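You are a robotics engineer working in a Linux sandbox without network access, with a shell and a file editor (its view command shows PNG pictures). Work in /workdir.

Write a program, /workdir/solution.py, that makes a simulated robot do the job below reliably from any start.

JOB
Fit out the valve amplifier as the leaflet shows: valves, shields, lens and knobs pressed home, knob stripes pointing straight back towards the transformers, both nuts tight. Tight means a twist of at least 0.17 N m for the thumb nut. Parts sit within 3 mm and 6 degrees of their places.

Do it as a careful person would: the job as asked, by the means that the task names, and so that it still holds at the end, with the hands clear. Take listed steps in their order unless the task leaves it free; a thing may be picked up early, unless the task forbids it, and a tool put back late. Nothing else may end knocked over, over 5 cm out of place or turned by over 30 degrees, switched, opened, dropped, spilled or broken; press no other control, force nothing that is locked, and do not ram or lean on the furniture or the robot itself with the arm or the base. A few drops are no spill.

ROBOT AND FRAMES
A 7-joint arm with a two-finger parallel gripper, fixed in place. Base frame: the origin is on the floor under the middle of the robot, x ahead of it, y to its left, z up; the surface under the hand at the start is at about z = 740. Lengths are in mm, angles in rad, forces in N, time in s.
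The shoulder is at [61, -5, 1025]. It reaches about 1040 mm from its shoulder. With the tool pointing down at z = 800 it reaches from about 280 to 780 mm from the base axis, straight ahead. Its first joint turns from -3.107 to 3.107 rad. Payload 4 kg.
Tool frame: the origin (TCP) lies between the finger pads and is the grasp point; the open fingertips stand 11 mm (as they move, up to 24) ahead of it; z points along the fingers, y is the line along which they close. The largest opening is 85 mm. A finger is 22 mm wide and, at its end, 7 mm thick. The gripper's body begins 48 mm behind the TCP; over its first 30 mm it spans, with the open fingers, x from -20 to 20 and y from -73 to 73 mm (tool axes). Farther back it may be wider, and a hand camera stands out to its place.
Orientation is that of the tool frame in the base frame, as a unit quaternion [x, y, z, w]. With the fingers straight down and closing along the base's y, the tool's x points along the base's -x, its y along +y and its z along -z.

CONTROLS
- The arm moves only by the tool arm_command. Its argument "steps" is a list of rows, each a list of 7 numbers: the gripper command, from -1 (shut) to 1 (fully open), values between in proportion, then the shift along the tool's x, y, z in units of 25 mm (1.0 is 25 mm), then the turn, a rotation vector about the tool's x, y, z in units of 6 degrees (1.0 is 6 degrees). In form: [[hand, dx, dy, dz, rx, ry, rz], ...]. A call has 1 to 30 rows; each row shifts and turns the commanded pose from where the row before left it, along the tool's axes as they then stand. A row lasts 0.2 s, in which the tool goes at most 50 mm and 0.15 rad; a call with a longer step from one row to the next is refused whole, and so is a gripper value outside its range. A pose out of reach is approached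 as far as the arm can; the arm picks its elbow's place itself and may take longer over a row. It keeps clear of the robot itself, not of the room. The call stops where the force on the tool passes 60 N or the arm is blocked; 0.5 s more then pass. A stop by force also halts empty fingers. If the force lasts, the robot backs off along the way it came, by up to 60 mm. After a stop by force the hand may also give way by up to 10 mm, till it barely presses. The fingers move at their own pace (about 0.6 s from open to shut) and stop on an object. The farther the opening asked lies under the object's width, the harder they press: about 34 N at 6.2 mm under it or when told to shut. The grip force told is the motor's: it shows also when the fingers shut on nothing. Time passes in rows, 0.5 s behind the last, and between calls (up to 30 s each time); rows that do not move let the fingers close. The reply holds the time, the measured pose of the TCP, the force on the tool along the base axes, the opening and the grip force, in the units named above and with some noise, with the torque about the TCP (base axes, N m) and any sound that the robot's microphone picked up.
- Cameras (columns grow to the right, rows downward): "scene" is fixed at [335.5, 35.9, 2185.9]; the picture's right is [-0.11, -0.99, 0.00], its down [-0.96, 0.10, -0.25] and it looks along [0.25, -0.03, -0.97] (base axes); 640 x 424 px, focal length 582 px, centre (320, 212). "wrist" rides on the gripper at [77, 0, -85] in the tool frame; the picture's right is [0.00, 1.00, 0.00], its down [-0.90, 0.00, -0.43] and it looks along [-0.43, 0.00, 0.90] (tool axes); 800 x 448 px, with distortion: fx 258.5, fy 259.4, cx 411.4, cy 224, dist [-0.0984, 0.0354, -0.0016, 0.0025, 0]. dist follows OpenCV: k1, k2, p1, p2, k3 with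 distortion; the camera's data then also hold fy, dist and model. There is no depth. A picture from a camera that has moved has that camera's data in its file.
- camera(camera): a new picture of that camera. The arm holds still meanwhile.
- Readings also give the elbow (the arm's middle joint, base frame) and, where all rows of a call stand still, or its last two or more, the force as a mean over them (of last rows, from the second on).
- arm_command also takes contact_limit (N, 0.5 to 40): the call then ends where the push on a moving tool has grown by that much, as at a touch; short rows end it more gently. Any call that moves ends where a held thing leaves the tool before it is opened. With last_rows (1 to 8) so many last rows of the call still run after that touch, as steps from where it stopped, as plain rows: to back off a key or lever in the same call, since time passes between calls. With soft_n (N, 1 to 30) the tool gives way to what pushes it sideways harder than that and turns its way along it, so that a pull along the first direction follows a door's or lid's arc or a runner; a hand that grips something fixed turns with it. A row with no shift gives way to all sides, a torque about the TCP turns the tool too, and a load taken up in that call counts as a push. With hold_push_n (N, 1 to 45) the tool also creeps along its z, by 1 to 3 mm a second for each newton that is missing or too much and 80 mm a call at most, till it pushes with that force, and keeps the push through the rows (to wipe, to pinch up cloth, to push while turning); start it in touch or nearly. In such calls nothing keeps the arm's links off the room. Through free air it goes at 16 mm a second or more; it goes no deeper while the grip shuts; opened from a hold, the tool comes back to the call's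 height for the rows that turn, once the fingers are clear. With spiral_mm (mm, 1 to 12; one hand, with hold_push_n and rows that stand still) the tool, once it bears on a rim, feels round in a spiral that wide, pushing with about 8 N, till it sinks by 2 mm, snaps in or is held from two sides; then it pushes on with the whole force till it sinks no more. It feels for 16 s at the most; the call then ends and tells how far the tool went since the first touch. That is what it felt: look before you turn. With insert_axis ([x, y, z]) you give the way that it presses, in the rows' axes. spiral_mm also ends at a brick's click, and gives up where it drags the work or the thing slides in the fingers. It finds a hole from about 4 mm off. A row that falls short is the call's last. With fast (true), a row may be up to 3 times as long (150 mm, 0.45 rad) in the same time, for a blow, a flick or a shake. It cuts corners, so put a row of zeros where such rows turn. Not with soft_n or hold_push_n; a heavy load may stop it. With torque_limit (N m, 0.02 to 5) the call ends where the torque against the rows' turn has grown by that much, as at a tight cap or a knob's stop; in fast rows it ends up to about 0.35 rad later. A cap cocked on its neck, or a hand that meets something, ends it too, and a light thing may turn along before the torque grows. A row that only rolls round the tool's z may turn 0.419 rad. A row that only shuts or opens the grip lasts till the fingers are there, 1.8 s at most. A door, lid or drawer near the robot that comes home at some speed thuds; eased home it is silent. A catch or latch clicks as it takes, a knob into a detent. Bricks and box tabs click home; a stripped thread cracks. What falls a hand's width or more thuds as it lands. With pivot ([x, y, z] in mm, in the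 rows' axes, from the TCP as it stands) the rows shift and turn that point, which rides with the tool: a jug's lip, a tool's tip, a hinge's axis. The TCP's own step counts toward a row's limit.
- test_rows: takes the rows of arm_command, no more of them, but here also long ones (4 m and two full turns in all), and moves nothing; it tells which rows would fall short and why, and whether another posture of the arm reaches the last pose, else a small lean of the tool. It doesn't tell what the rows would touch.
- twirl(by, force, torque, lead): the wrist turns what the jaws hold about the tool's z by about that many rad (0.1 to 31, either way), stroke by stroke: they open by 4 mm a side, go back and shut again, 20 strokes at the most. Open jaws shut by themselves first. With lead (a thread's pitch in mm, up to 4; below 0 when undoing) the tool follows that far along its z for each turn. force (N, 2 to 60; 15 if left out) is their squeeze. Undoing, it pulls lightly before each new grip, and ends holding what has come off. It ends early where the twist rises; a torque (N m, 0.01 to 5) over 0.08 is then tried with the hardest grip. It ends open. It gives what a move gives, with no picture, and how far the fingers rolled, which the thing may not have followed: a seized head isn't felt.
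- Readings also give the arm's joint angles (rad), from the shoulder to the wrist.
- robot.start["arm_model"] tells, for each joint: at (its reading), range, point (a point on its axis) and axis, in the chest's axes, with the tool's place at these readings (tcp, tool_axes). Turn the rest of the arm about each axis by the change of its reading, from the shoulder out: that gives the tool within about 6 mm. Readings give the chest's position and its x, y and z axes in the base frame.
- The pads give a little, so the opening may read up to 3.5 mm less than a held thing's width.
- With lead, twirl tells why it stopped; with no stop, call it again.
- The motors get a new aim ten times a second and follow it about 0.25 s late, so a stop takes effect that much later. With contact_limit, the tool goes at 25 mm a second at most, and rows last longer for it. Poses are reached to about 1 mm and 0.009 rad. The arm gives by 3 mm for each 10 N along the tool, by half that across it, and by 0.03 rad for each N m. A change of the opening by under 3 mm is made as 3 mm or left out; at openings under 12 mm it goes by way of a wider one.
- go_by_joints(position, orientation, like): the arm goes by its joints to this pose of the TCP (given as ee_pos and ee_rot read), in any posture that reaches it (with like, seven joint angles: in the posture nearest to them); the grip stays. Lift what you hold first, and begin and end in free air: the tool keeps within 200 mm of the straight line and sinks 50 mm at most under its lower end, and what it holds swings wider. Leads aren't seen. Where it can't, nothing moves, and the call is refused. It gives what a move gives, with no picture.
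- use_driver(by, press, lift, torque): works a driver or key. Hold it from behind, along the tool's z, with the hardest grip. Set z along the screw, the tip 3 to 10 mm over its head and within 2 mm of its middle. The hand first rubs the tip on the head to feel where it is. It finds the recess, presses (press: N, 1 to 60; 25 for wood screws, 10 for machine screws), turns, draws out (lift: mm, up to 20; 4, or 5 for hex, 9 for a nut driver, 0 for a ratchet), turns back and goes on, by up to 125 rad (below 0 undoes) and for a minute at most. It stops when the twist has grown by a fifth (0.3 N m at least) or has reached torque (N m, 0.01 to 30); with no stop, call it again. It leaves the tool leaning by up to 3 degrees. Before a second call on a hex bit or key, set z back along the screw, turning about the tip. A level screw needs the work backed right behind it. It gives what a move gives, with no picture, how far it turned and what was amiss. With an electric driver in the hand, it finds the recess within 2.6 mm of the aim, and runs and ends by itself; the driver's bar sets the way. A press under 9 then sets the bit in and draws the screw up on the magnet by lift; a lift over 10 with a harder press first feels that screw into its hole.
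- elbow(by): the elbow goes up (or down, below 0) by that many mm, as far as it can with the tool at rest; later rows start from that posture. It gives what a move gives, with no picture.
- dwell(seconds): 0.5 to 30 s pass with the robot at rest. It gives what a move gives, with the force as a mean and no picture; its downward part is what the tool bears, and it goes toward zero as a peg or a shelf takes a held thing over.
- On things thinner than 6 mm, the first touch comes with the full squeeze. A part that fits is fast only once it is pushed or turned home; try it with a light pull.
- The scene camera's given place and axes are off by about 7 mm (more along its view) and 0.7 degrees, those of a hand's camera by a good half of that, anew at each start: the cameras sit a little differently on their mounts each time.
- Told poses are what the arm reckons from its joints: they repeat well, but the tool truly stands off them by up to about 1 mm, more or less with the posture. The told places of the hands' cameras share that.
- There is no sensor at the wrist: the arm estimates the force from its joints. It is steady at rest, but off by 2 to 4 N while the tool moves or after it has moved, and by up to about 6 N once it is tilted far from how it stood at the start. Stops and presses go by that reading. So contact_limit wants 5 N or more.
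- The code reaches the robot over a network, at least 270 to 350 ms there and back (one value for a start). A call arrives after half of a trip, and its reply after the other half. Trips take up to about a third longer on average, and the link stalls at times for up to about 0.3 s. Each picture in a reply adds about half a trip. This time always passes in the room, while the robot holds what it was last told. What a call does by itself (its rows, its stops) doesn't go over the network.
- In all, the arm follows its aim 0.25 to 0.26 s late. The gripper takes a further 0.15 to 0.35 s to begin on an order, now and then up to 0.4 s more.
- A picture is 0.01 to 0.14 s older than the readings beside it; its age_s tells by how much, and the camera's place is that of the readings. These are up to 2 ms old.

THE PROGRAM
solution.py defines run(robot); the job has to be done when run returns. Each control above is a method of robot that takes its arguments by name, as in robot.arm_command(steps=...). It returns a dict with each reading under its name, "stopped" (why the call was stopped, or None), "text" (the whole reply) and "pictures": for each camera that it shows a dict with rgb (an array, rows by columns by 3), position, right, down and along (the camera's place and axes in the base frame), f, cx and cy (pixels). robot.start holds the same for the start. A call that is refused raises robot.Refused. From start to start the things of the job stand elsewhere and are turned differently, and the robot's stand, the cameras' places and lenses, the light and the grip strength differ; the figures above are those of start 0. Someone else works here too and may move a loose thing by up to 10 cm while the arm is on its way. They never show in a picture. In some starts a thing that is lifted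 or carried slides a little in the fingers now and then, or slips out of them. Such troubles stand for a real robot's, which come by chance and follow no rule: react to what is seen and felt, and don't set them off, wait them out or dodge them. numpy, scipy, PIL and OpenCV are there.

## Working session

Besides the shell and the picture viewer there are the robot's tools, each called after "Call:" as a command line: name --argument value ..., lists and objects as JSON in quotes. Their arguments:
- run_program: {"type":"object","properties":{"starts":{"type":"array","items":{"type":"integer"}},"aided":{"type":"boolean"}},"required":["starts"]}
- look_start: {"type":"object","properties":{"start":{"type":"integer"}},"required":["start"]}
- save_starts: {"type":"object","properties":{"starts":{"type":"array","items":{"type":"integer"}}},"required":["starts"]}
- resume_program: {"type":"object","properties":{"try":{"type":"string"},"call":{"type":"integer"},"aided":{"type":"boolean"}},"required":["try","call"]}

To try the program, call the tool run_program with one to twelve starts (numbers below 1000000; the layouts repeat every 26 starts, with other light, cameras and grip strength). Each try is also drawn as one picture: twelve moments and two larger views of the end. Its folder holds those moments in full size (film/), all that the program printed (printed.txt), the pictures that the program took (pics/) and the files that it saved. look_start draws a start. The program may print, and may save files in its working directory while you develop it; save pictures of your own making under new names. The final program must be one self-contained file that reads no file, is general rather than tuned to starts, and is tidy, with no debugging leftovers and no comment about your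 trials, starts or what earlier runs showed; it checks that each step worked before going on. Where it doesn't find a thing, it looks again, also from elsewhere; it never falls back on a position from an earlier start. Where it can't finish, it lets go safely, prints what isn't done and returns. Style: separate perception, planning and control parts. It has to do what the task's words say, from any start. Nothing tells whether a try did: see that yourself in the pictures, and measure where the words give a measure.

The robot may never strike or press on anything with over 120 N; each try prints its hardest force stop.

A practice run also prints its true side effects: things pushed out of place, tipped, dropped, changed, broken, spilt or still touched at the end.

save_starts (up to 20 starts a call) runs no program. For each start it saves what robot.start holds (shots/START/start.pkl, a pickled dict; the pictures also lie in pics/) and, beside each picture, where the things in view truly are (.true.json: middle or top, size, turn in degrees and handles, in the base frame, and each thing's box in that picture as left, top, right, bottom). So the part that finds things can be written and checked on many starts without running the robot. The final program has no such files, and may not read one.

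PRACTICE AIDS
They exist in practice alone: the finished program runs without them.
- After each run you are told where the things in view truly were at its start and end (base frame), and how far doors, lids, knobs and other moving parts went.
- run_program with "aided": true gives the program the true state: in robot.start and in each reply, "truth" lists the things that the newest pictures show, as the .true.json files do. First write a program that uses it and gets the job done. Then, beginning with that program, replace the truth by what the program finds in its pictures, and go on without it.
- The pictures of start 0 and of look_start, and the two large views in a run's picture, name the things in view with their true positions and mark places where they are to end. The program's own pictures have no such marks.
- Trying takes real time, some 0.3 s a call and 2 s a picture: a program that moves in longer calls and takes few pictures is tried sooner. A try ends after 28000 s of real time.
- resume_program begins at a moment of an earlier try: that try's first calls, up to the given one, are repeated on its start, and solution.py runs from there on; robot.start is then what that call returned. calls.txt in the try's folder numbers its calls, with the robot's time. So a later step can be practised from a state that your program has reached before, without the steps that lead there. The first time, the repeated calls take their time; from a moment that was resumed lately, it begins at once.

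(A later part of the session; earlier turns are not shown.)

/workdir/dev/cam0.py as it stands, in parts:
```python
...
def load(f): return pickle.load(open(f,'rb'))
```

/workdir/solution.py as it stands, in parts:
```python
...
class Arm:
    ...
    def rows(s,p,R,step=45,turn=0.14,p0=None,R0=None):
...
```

View /workdir/tmp/a.png

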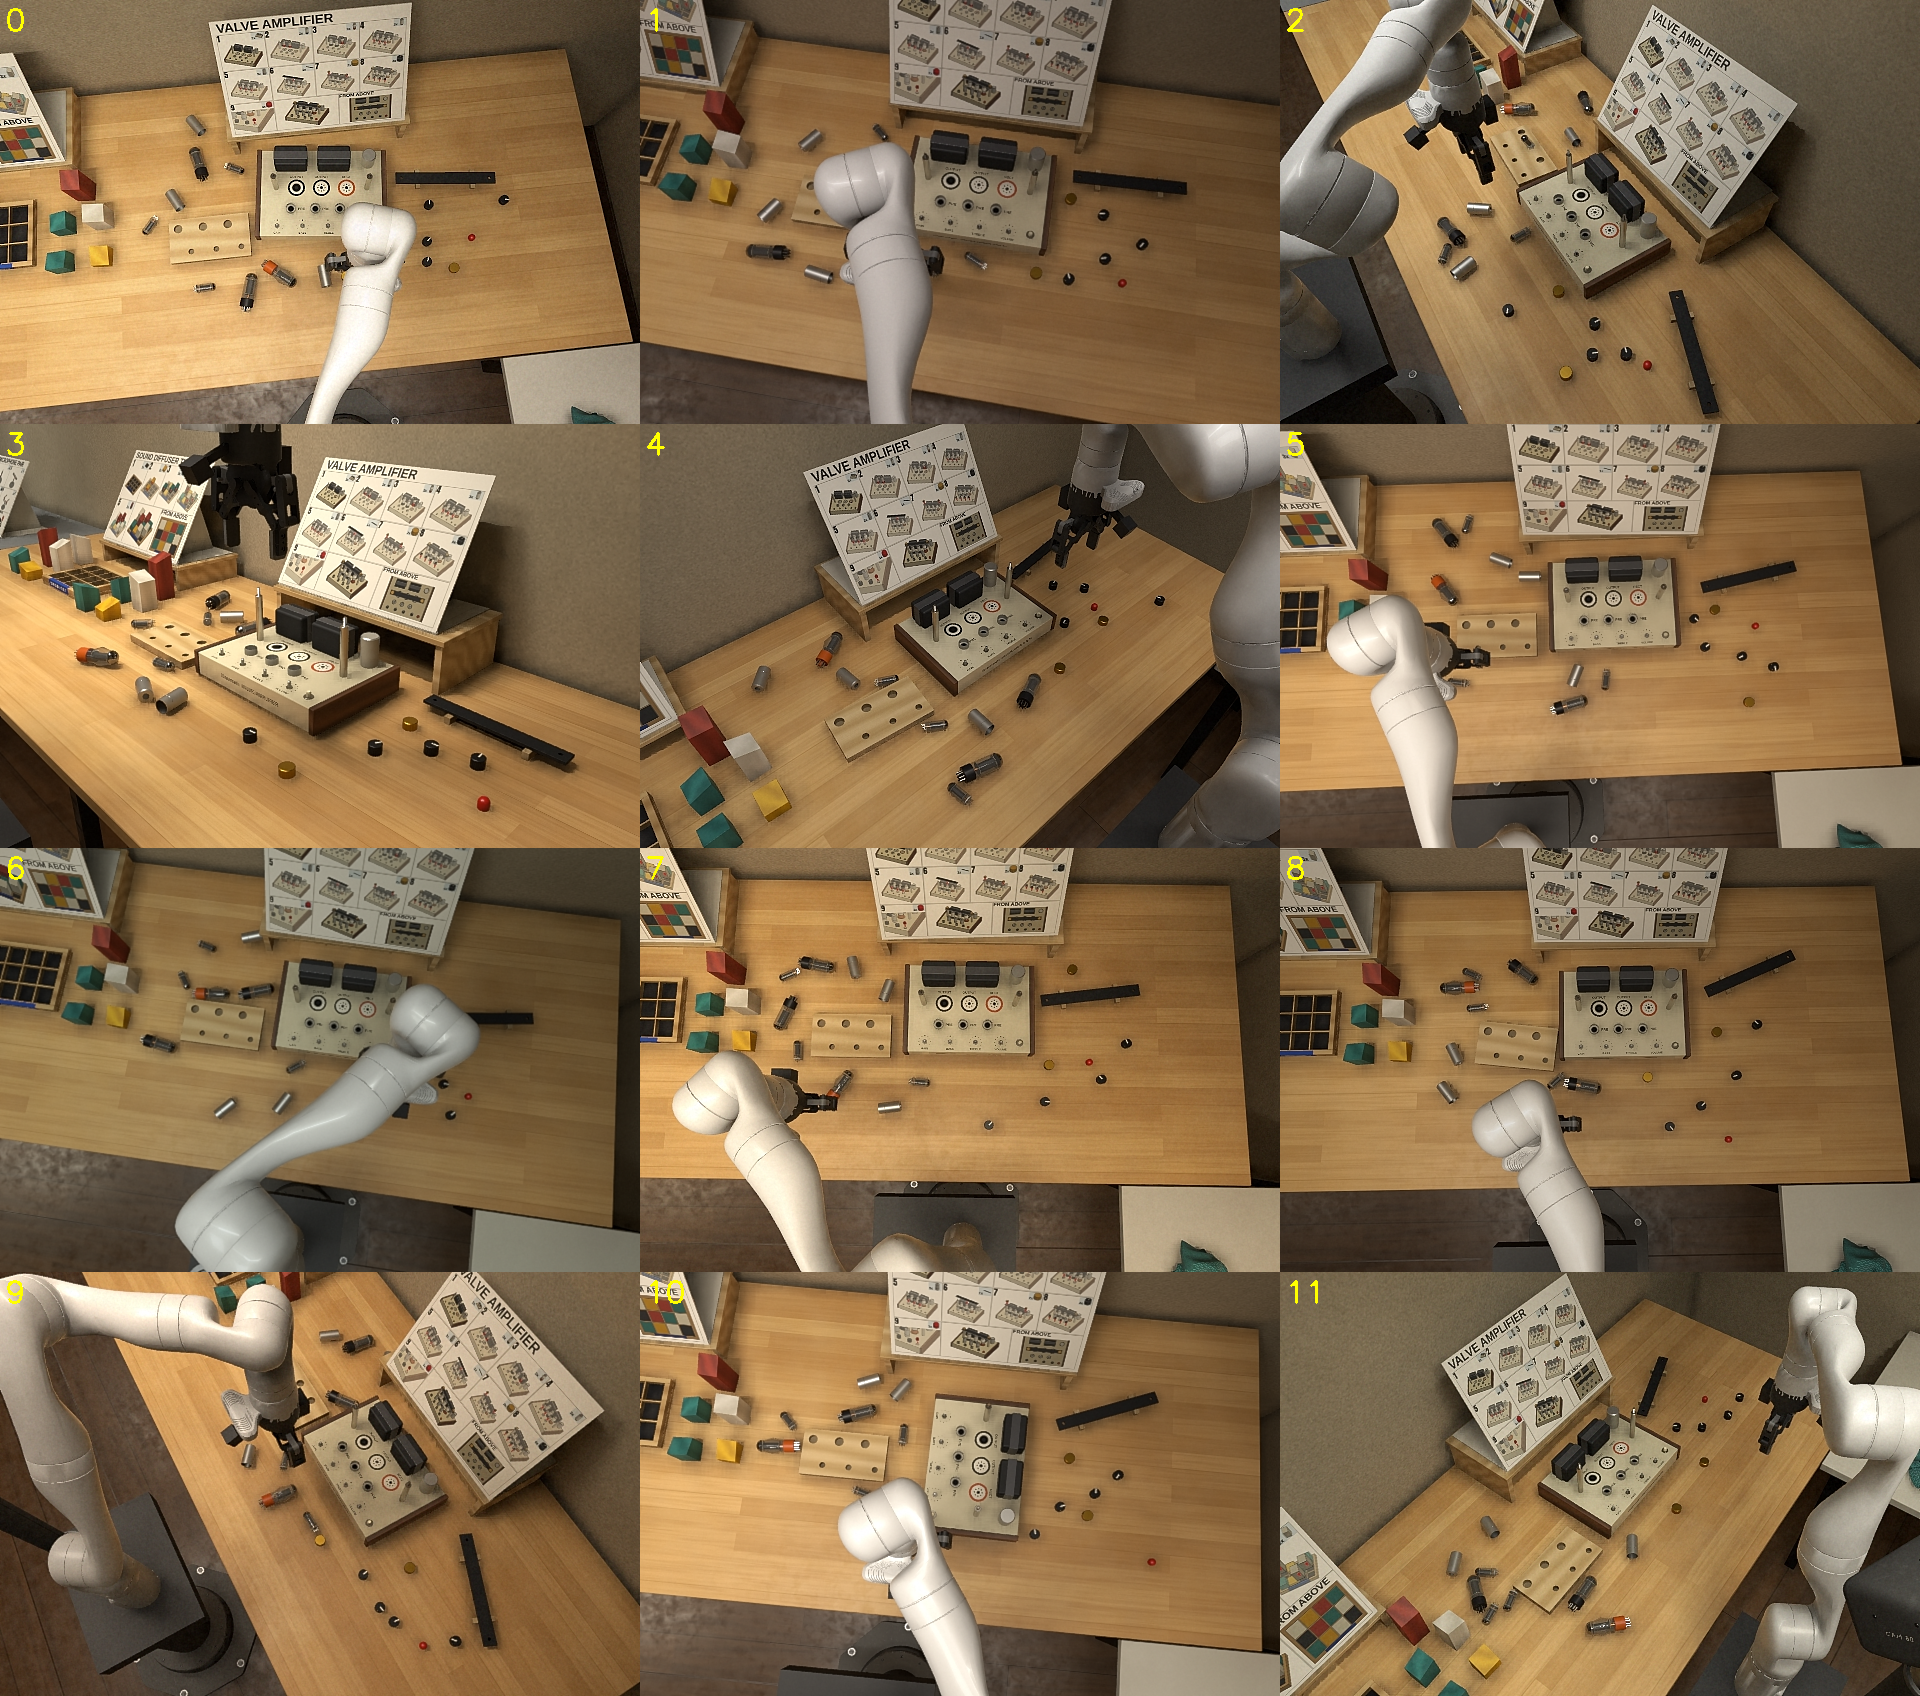

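View /workdir/tmp/b.png

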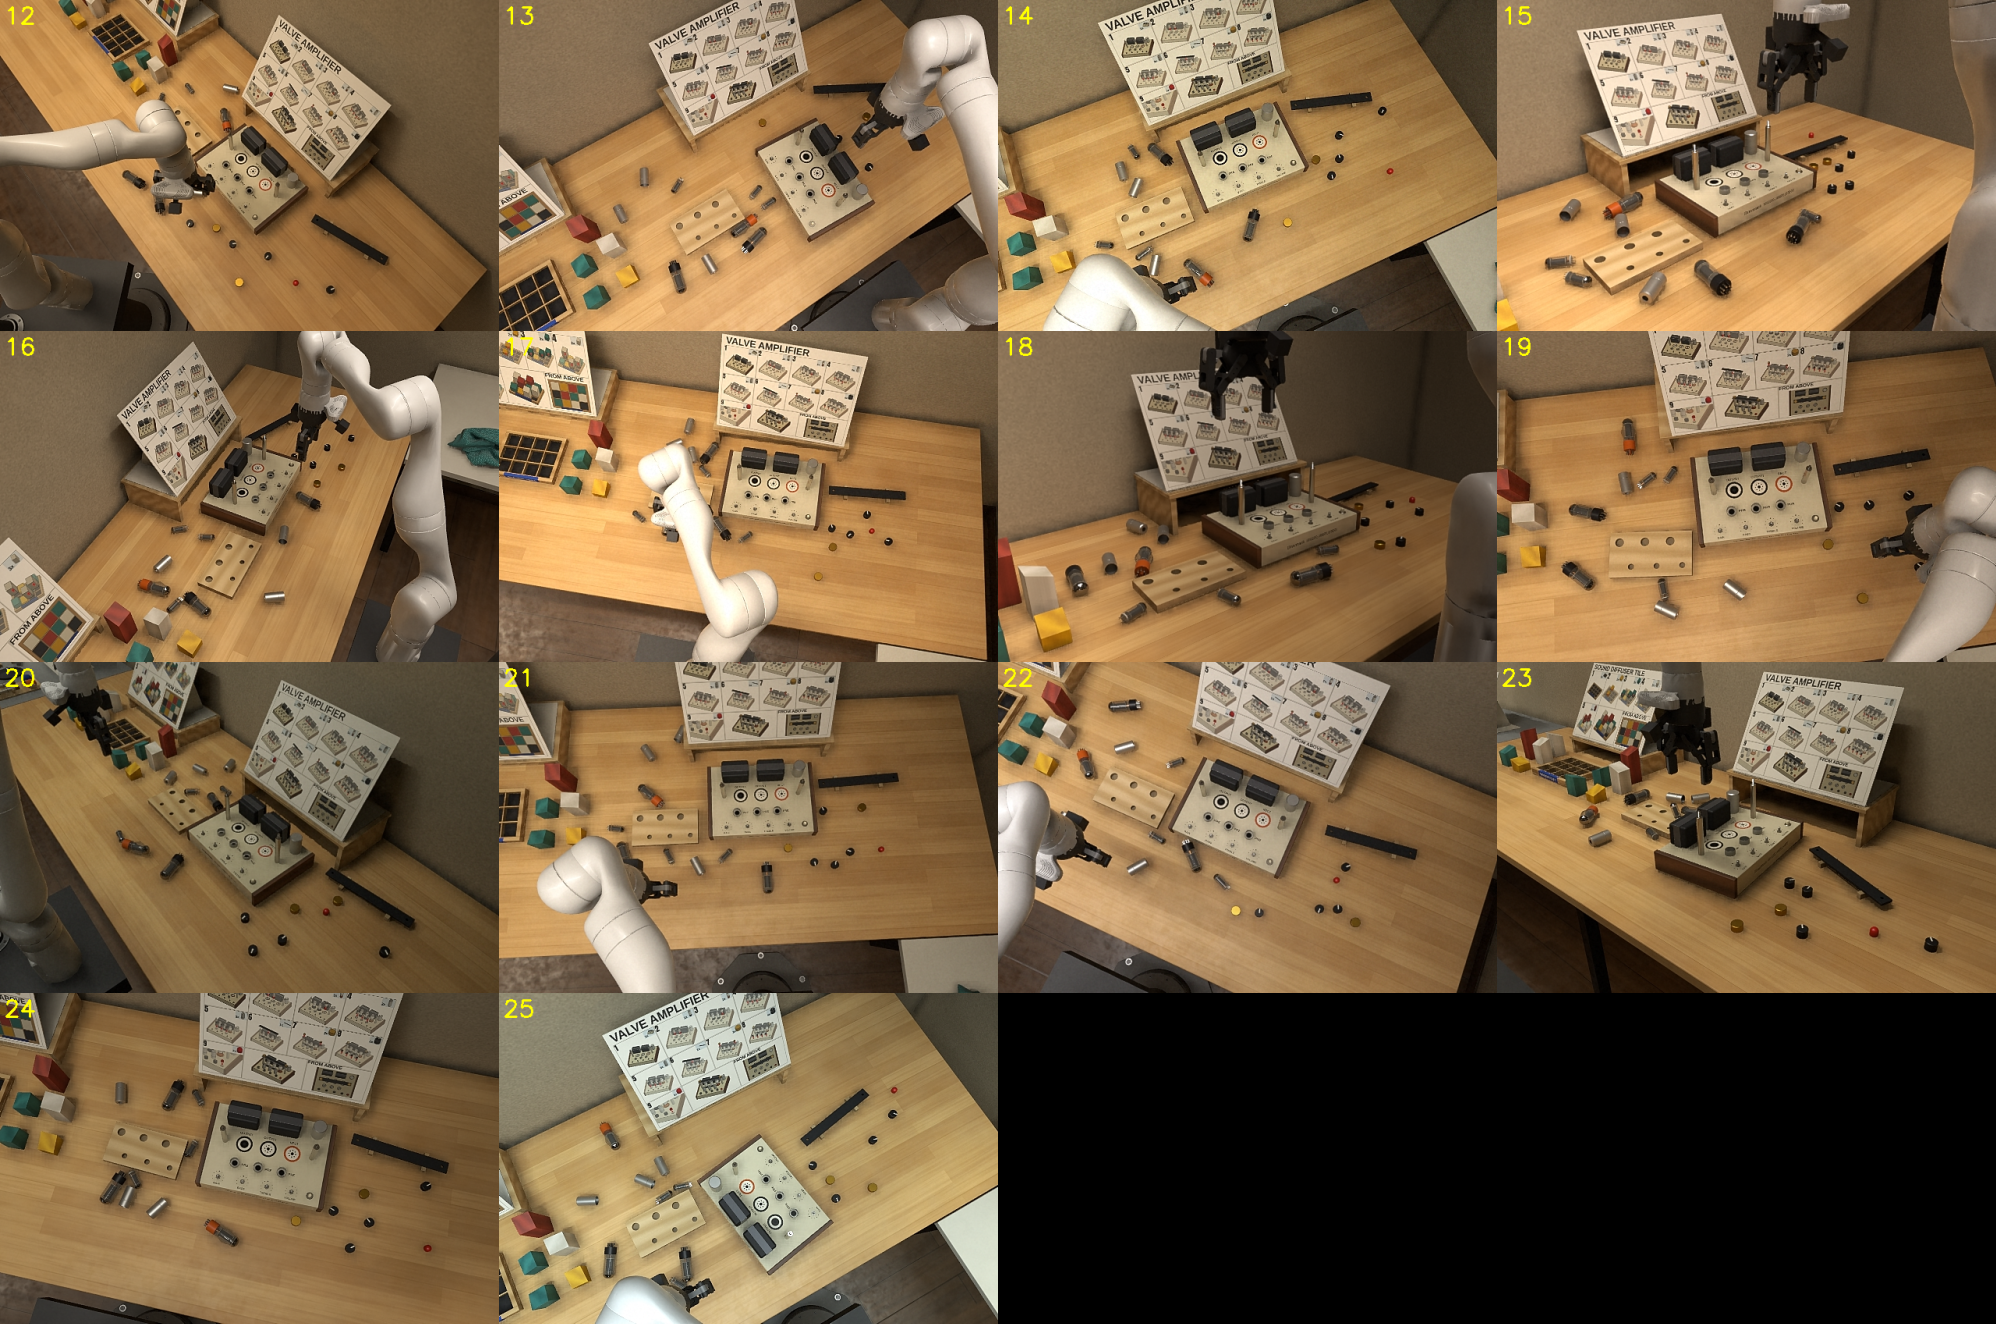

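```bash
cd /workdir; df -h . | tail -1; mkdir -p src; cat > src/a_base.py <<'E'
"""Fits out the valve amplifier: valves, shields, guard, nuts, knobs and lens.

The file has five parts: descriptions of the things, perception, planning, control and the job.
Lengths are in mm and forces in N; angles are in rad unless a name or a comment says degrees.
"""
import itertools
import math
from dataclasses import dataclass, field

import cv2
import numpy as np
from scipy.optimize import least_squares
from scipy.spatial.transform import Rotation

# ======================================================================================
# Geometry and descriptions of the things
# ======================================================================================

X, Y, Z = np.eye(3)


def unit(v):
    v = np.asarray(v, float)
    return v / np.maximum(np.linalg.norm(v, axis=-1, keepdims=True), 1e-12)


def heading(angle):
    return np.array([math.cos(angle), math.sin(angle), 0.0])


def bearing(v):
    return math.atan2(v[1], v[0])


def wrap(angle):
    return (angle + math.pi) % math.tau - math.pi


def turn(axis, angle):
    """Rotation matrices about one axis; the angle may be an array."""
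    x, y, z = axis
    cross = np.array([[0, -z, y], [z, 0, -x], [-y, x, 0]])
    angle = np.asarray(angle, float)[..., None, None]
    return np.eye(3) + np.sin(angle) * cross + (1 - np.cos(angle)) * (cross @ cross)


def axes_from(z, x):
    """The frame with this z axis whose x axis is nearest to the given one."""
    z = unit(z)
    x = unit(x - np.dot(x, z) * z)
    return np.column_stack([x, np.cross(z, x), z])


def angle_between(a, b):
    return math.acos(np.clip(np.dot(unit(a), unit(b)), -1, 1))


class Pose:
    """A rigid placement: rotation matrix R and position p."""

    def __init__(self, R, p):
        self.R, self.p = np.asarray(R, float), np.asarray(p, float)

    def __matmul__(self, other):
        return Pose(self.R @ other.R, self.R @ other.p + self.p)

    def __call__(self, points):
        return np.asarray(points, float) @ self.R.T + self.p

    def inverse(self):
        return Pose(self.R.T, -self.R.T @ self.p)

    def shifted(self, by):
        return Pose(self.R, self.p + by)

    def turned(self, rotation_vector, about):
        R = Rotation.from_rotvec(rotation_vector).as_matrix()
        return Pose(R @ self.R, about + R @ (self.p - about))

    @property
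    def axis(self):
        return self.R[:, 2]

E
cat > src/c1_kin.py <<'E'

# ======================================================================================
# Planning
# ======================================================================================


def euler_zyz(R):
    """Both sets of (roll, bend, roll) angles of a stack of rotations."""
    first = np.arctan2(R[:, 1, 2], R[:, 0, 2])
    rest = turn(Z, -first) @ R
    bend = np.arctan2(rest[:, 0, 2], rest[:, 2, 2])
    last = np.arctan2(rest[:, 1, 0], rest[:, 1, 1])
    return (np.column_stack([first, bend, last]),
            np.column_stack([wrap(first + math.pi), -bend, wrap(last + math.pi)]))


class Kinematics:
    """The arm's postures, from the model that the robot gives of itself."""

    SWIVELS = np.radians(np.arange(-50, 51, 5.0))

    def __init__(self, start):
        model = start["arm_model"]
        chest = Pose(np.array(start["chest axes"]).T, start["chest position"])
        self.at = np.array(model["at"])
        self.low, self.high = np.array(model["range"]).T
        self.points = chest(model["point"])
        self.axes = unit(np.array(model["axis"]) @ chest.R.T)
        tool_axes = np.array(model["tool_axes"]) @ chest.R.T
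        self.tool = Pose(axes_from(tool_axes[2], tool_axes[0]), chest(model["tcp"]))
        (tcp,), (R,), (joints,), (axes,) = self.forward(np.zeros(7))
        self.shoulder = np.append(joints[0, :2], joints[1, 2])
        self.upper, self.fore, self.hand = np.diff([joints[1, 2], joints[3, 2], joints[5, 2], tcp[2]])
        self.root = axes_from(Z, np.cross(axes[1], Z))
        self.flange = self.root.T @ R
        self.reach = self.upper + self.fore - 6

    def forward(self, q):
        """Tool positions, tool rotations, joint points and joint axes for a stack of postures."""
        q = np.atleast_2d(q)
        R, shift = np.tile(np.eye(3), (len(q), 1, 1)), np.zeros((len(q), 3))
        joints, axes = [], []
        for j in range(7):
            joints.append(R @ self.points[j] + shift)
            axes.append(R @ self.axes[j])
            R = R @ turn(self.axes[j], q[:, j] - self.at[j])
            shift = joints[-1] - R @ self.points[j]
        return R @ self.tool.p + shift, R @ self.tool.R, np.stack(joints, 1), np.stack(axes, 1)

    def stretch(self, p, z):
        """Distance from the shoulder to the wrist for tool positions p and tool axes z."""
        return np.linalg.norm(p - self.hand * z - self.shoulder, axis=-1)

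    def postures(self, pose):
        """Postures that reach a pose, and how awkward each one is."""
        span = pose.p - self.hand * pose.axis - self.shoulder
        d = np.linalg.norm(span)
        if not 260 < d < self.reach:
            return np.zeros((0, 7)), np.zeros(0)
        up, side, along = axes_from(span, Z).T
        rise = math.acos((self.upper ** 2 + d ** 2 - self.fore ** 2) / (2 * self.upper * d))
        lean = np.outer(np.cos(self.SWIVELS), up) + np.outer(np.sin(self.SWIVELS), side)
        upper = math.cos(rise) * along + math.sin(rise) * lean
        hinge = unit(np.cross(upper, span))
        bend = math.acos((d ** 2 - self.upper ** 2 - self.fore ** 2) / (2 * self.upper * self.fore))
        frames = np.stack([np.cross(hinge, upper), hinge, upper], -1)
        one, other = euler_zyz(self.root.T @ frames)
        shoulder = np.where(np.abs(one[:, 2:]) < np.abs(other[:, 2:]), one, other) * [1, 1, -1]
        wrists = euler_zyz((frames @ turn(Y, bend)).transpose(0, 2, 1) @ pose.R @ self.flange.T)
        q = np.vstack([np.column_stack([shoulder, np.full(len(upper), bend), wrist * [-1, 1, -1]])
                       for wrist in wrists])
        room = np.minimum(q - self.low, self.high - q)
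        cost = (1.2 * np.tile(self.SWIVELS, 2) ** 2 + 0.3 * q[:, 2] ** 2 + 0.03 * q[:, 4] ** 2
                + 12 * np.sum(np.maximum(0.4 - room, 0) ** 2, axis=1)
                + 6 * np.maximum(0.3 - np.abs(q[:, 5]), 0) ** 2)
        allowed = room.min(axis=1) > 0.1
        return q[allowed], cost[allowed]

    def posture(self, pose, near=None):
        """The best posture for a pose and its cost, or (None, inf)."""
        q, cost = self.postures(pose)
        if not len(q):
            return None, math.inf
        if near is not None:
            cost = cost + 0.15 * np.abs(q - near).max(axis=1) + 0.02 * np.abs(q - near).sum(axis=1)
        best = cost.argmin()
        return q[best], cost[best]

E
cat > src/d_control.py <<'E'

# ======================================================================================
# Control
# ======================================================================================


class Arm:
    """Sends moves to the robot and keeps its latest readings."""

    def __init__(self, robot):
        self.robot = robot
        self.opening = FULL_OPENING
        self.note(robot.start)

    def note(self, reply):
        self.reply = reply
        self.pose = Pose(Rotation.from_quat(reply["ee_rot"]).as_matrix(), reply["ee_pos"])
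        self.joints = np.array(reply["joint angles"])
        self.gap = reply["finger_gap"]
        return reply

    def row(self, shift=(0, 0, 0), rotation=(0, 0, 0)):
        return [self.opening / FULL_OPENING * 2 - 1, *(float(v) / 25 for v in shift),
                *(math.degrees(v) / 6 for v in rotation)]

    def run_rows(self, rows, **options):
        for first in range(0, len(rows), 30):
            if self.note(self.robot.arm_command(steps=rows[first:first + 30], **options))["stopped"]:
                return False
        return True

    def line(self, goal, step=30.0, **options):
        """Moves straight to a pose; False if the move was stopped."""
        rotation = Rotation.from_matrix(self.pose.R.T @ goal.R).as_rotvec()
        shift = goal.p - self.pose.p
        count = max(1, math.ceil(max(np.linalg.norm(shift) / step, np.linalg.norm(rotation) / 0.12)))
        frames = self.pose.R @ Rotation.from_rotvec(np.outer(np.arange(count) / count, rotation)).as_matrix()
        return self.run_rows([self.row(R.T @ shift / count, rotation / count) for R in frames], **options)

    def swing(self, goal, posture):
        """Goes by the joints; False if the robot refuses or stops."""
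        try:
            self.note(self.robot.go_by_joints(position=goal.p.tolist(), like=posture.tolist(),
                                              orientation=Rotation.from_matrix(goal.R).as_quat().tolist()))
        except self.robot.Refused:
            return False
        return not self.reply["stopped"]

    def set_opening(self, opening):
        self.opening = float(np.clip(opening, 0, FULL_OPENING))
        self.run_rows([self.row()])

    def picture(self, camera="wrist"):
        return self.robot.camera(camera=camera)["pictures"][camera]

E
cat > dev/wrap.py <<'E'


# ---- development wrapper: logs every call so that a try can be replayed ----
import pickle as _pickle, time as _time


class _Logged:
    def __init__(self, robot):
        self._robot, self.Refused, self.start = robot, robot.Refused, robot.start
        self._file = open("log.pkl", "wb")
        self._n = 0
        self._save("start", {}, robot.start)

    def _save(self, name, args, reply):
        if isinstance(reply, dict) and reply.get("pictures"):
            reply = dict(reply, pictures={c: dict(p, rgb=None) for c, p in reply["pictures"].items()})
        _pickle.dump((self._n, name, args, reply), self._file)
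        self._file.flush()

    def __getattr__(self, name):
        def call(**args):
            self._n += 1
            try:
                reply = getattr(self._robot, name)(**args)
            except self.Refused as refusal:
                self._save(name, args, str(refusal))
                raise
            self._save(name, args, reply)
            return reply
        return call


_plain_run = run


def run(robot):
    _plain_run(_Logged(robot))
E
cat > dev/rec.py <<'E'
FULL_OPENING=85.0
CAM=Pose(np.column_stack([Y,unit([-0.9027,0,-0.43]),unit([-0.43,0,0.9027])]),[77,0,-85])
def view_pose(eye,look,up):
    R=axes_from(look,np.cross(look,up)); return Pose(R,eye)@CAM.inverse()
def run(robot):
    arm=Arm(robot); kin=Kinematics(robot.start)
    def go(pose):
        q,c=kin.posture(pose,arm.joints)
        if q is None: print('no posture',pose.p.round()); return
        t=arm.reply['time_s']; q0=arm.joints
        ok=arm.swing(pose,q)
        if not ok or np.abs(arm.joints-q).max()>0.3: print('swing',ok,q.round(2),arm.joints.round(2))
        return robot.camera(camera='wrist')
    h=heading(math.radians(-15))
    r=go(view_pose(h*430+Z*1250,h*0.27-Z,h))
    c=np.array([t for t in r['truth']+robot.start['truth'] if t['name']=='valve amplifier'][0]['centre']); c[2]=792; b=bearing(c)
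    for d,pitch,dist in ((-100,25,270),(-50,10,260),(50,-10,260),(120,20,260)):
        up=heading(b+math.radians(d)); look=unit(-Z+heading(b)*math.tan(math.radians(abs(pitch))))
        pose=view_pose(c-heading(b)*20-up*50-look*dist,look,up); pose.p[2]=max(pose.p[2],950); go(pose)
    for rad,tilt,bs in ((400,0,(-36,0,36)),(570,0,(45,15,-15,-45)),(720,0.2,(-42,-21,0,21,42))):
        for d in bs:
            h=heading(b+math.radians(d)); go(view_pose(h*rad+Z*1080,h*tilt-Z,h))
E
cat src/a_base.py src/c1_kin.py src/d_control.py dev/rec.py dev/wrap.py > solution.py
python - <<'E'
import sys; sys.path.insert(0,'/workdir')
from solution import *
import pickle
np.set_printoptions(suppress=True,precision=3,linewidth=200)
for s in (0,2,12):
    st=pickle.load(open(f'/workdir/shots/{s}/start.pkl','rb')); k=Kinematics(st)
    print(k.shoulder,k.upper,k.fore,k.hand,k.flange.round(2).tolist(),st['ee_pos'])
    h=heading(-.26); pose=view_pose(h*430+Z*1250,h*0.27-Z,h); q,c=k.posture(pose); p,R,_,_=k.forward(q); print(q,c,p-pose.p,np.abs(R[0]-pose.R).max())
    pose=Pose(axes_from([.7,.1,-.7],-Z),[650,0,840]); q,c=k.posture(pose); p,R,_,_=k.forward(q); print(q,c,p-pose.p,np.abs(R[0]-pose.R).max())
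print(np.linalg.det(CAM.R))
E
```

```text
/dev/vda        252G  1.9G   80G   3% /
[  59.8      0.024 1024.8  ] 420.7348815498326 314.3906889357661 309.49996108241385 [[-1.0, 0.0, 0.0], [-0.0, -1.0, -0.0], [0.0, -0.0, 1.0]] [507.7, -56.9, 1066.1]
[-0.352 -0.344 -0.     2.076 -0.092  0.705  0.14 ] 0.00025375243552972507 [[0.452 1.286 0.022]] 0.00018773308580474768
[ 0.113  0.696  0.273  2.107  0.609 -0.529  2.644] 0.07008361319857764 [[ 2.349  1.188 -2.438]] 0.0002870084734084566
[  60.1   -0.3 1024.7] 420.8021636338765 314.3678886139794 309.50008404528194 [[-1.0, 0.0, -0.0], [-0.0, -1.0, -0.0], [-0.0, -0.0, 1.0]] [459.1, -17.3, 1043.6]
[-0.35  -0.345 -0.     2.076 -0.091  0.706  0.138] 0.0002463946028378512 [[ 0.48  1.36 -0.06]] 0.00016013066189252134
[ 0.114  0.695  0.273  2.108  0.607 -0.529  2.645] 0.07003755575399585 [[ 2.416  1.075 -2.281]] 6.627458661567776e-05
[  60.2     -0.112 1024.8  ] 420.74637010687593 314.36628931385985 309.49998418153996 [[-1.0, -0.0, -0.0], [0.0, -1.0, 0.0], [-0.0, 0.0, 1.0]] [312.1, -337.6, 1011.4]
[-0.351 -0.345 -0.     2.077 -0.092  0.706  0.14 ] 0.0002530370413081516 [[ 0.47   1.356 -0.008]] 4.305593734332813e-05
[ 0.114  0.695  0.273  2.108  0.607 -0.53   2.645] 0.07004749664284937 [[ 2.393  1.017 -2.357]] 2.275453484945622e-05
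1.0
```

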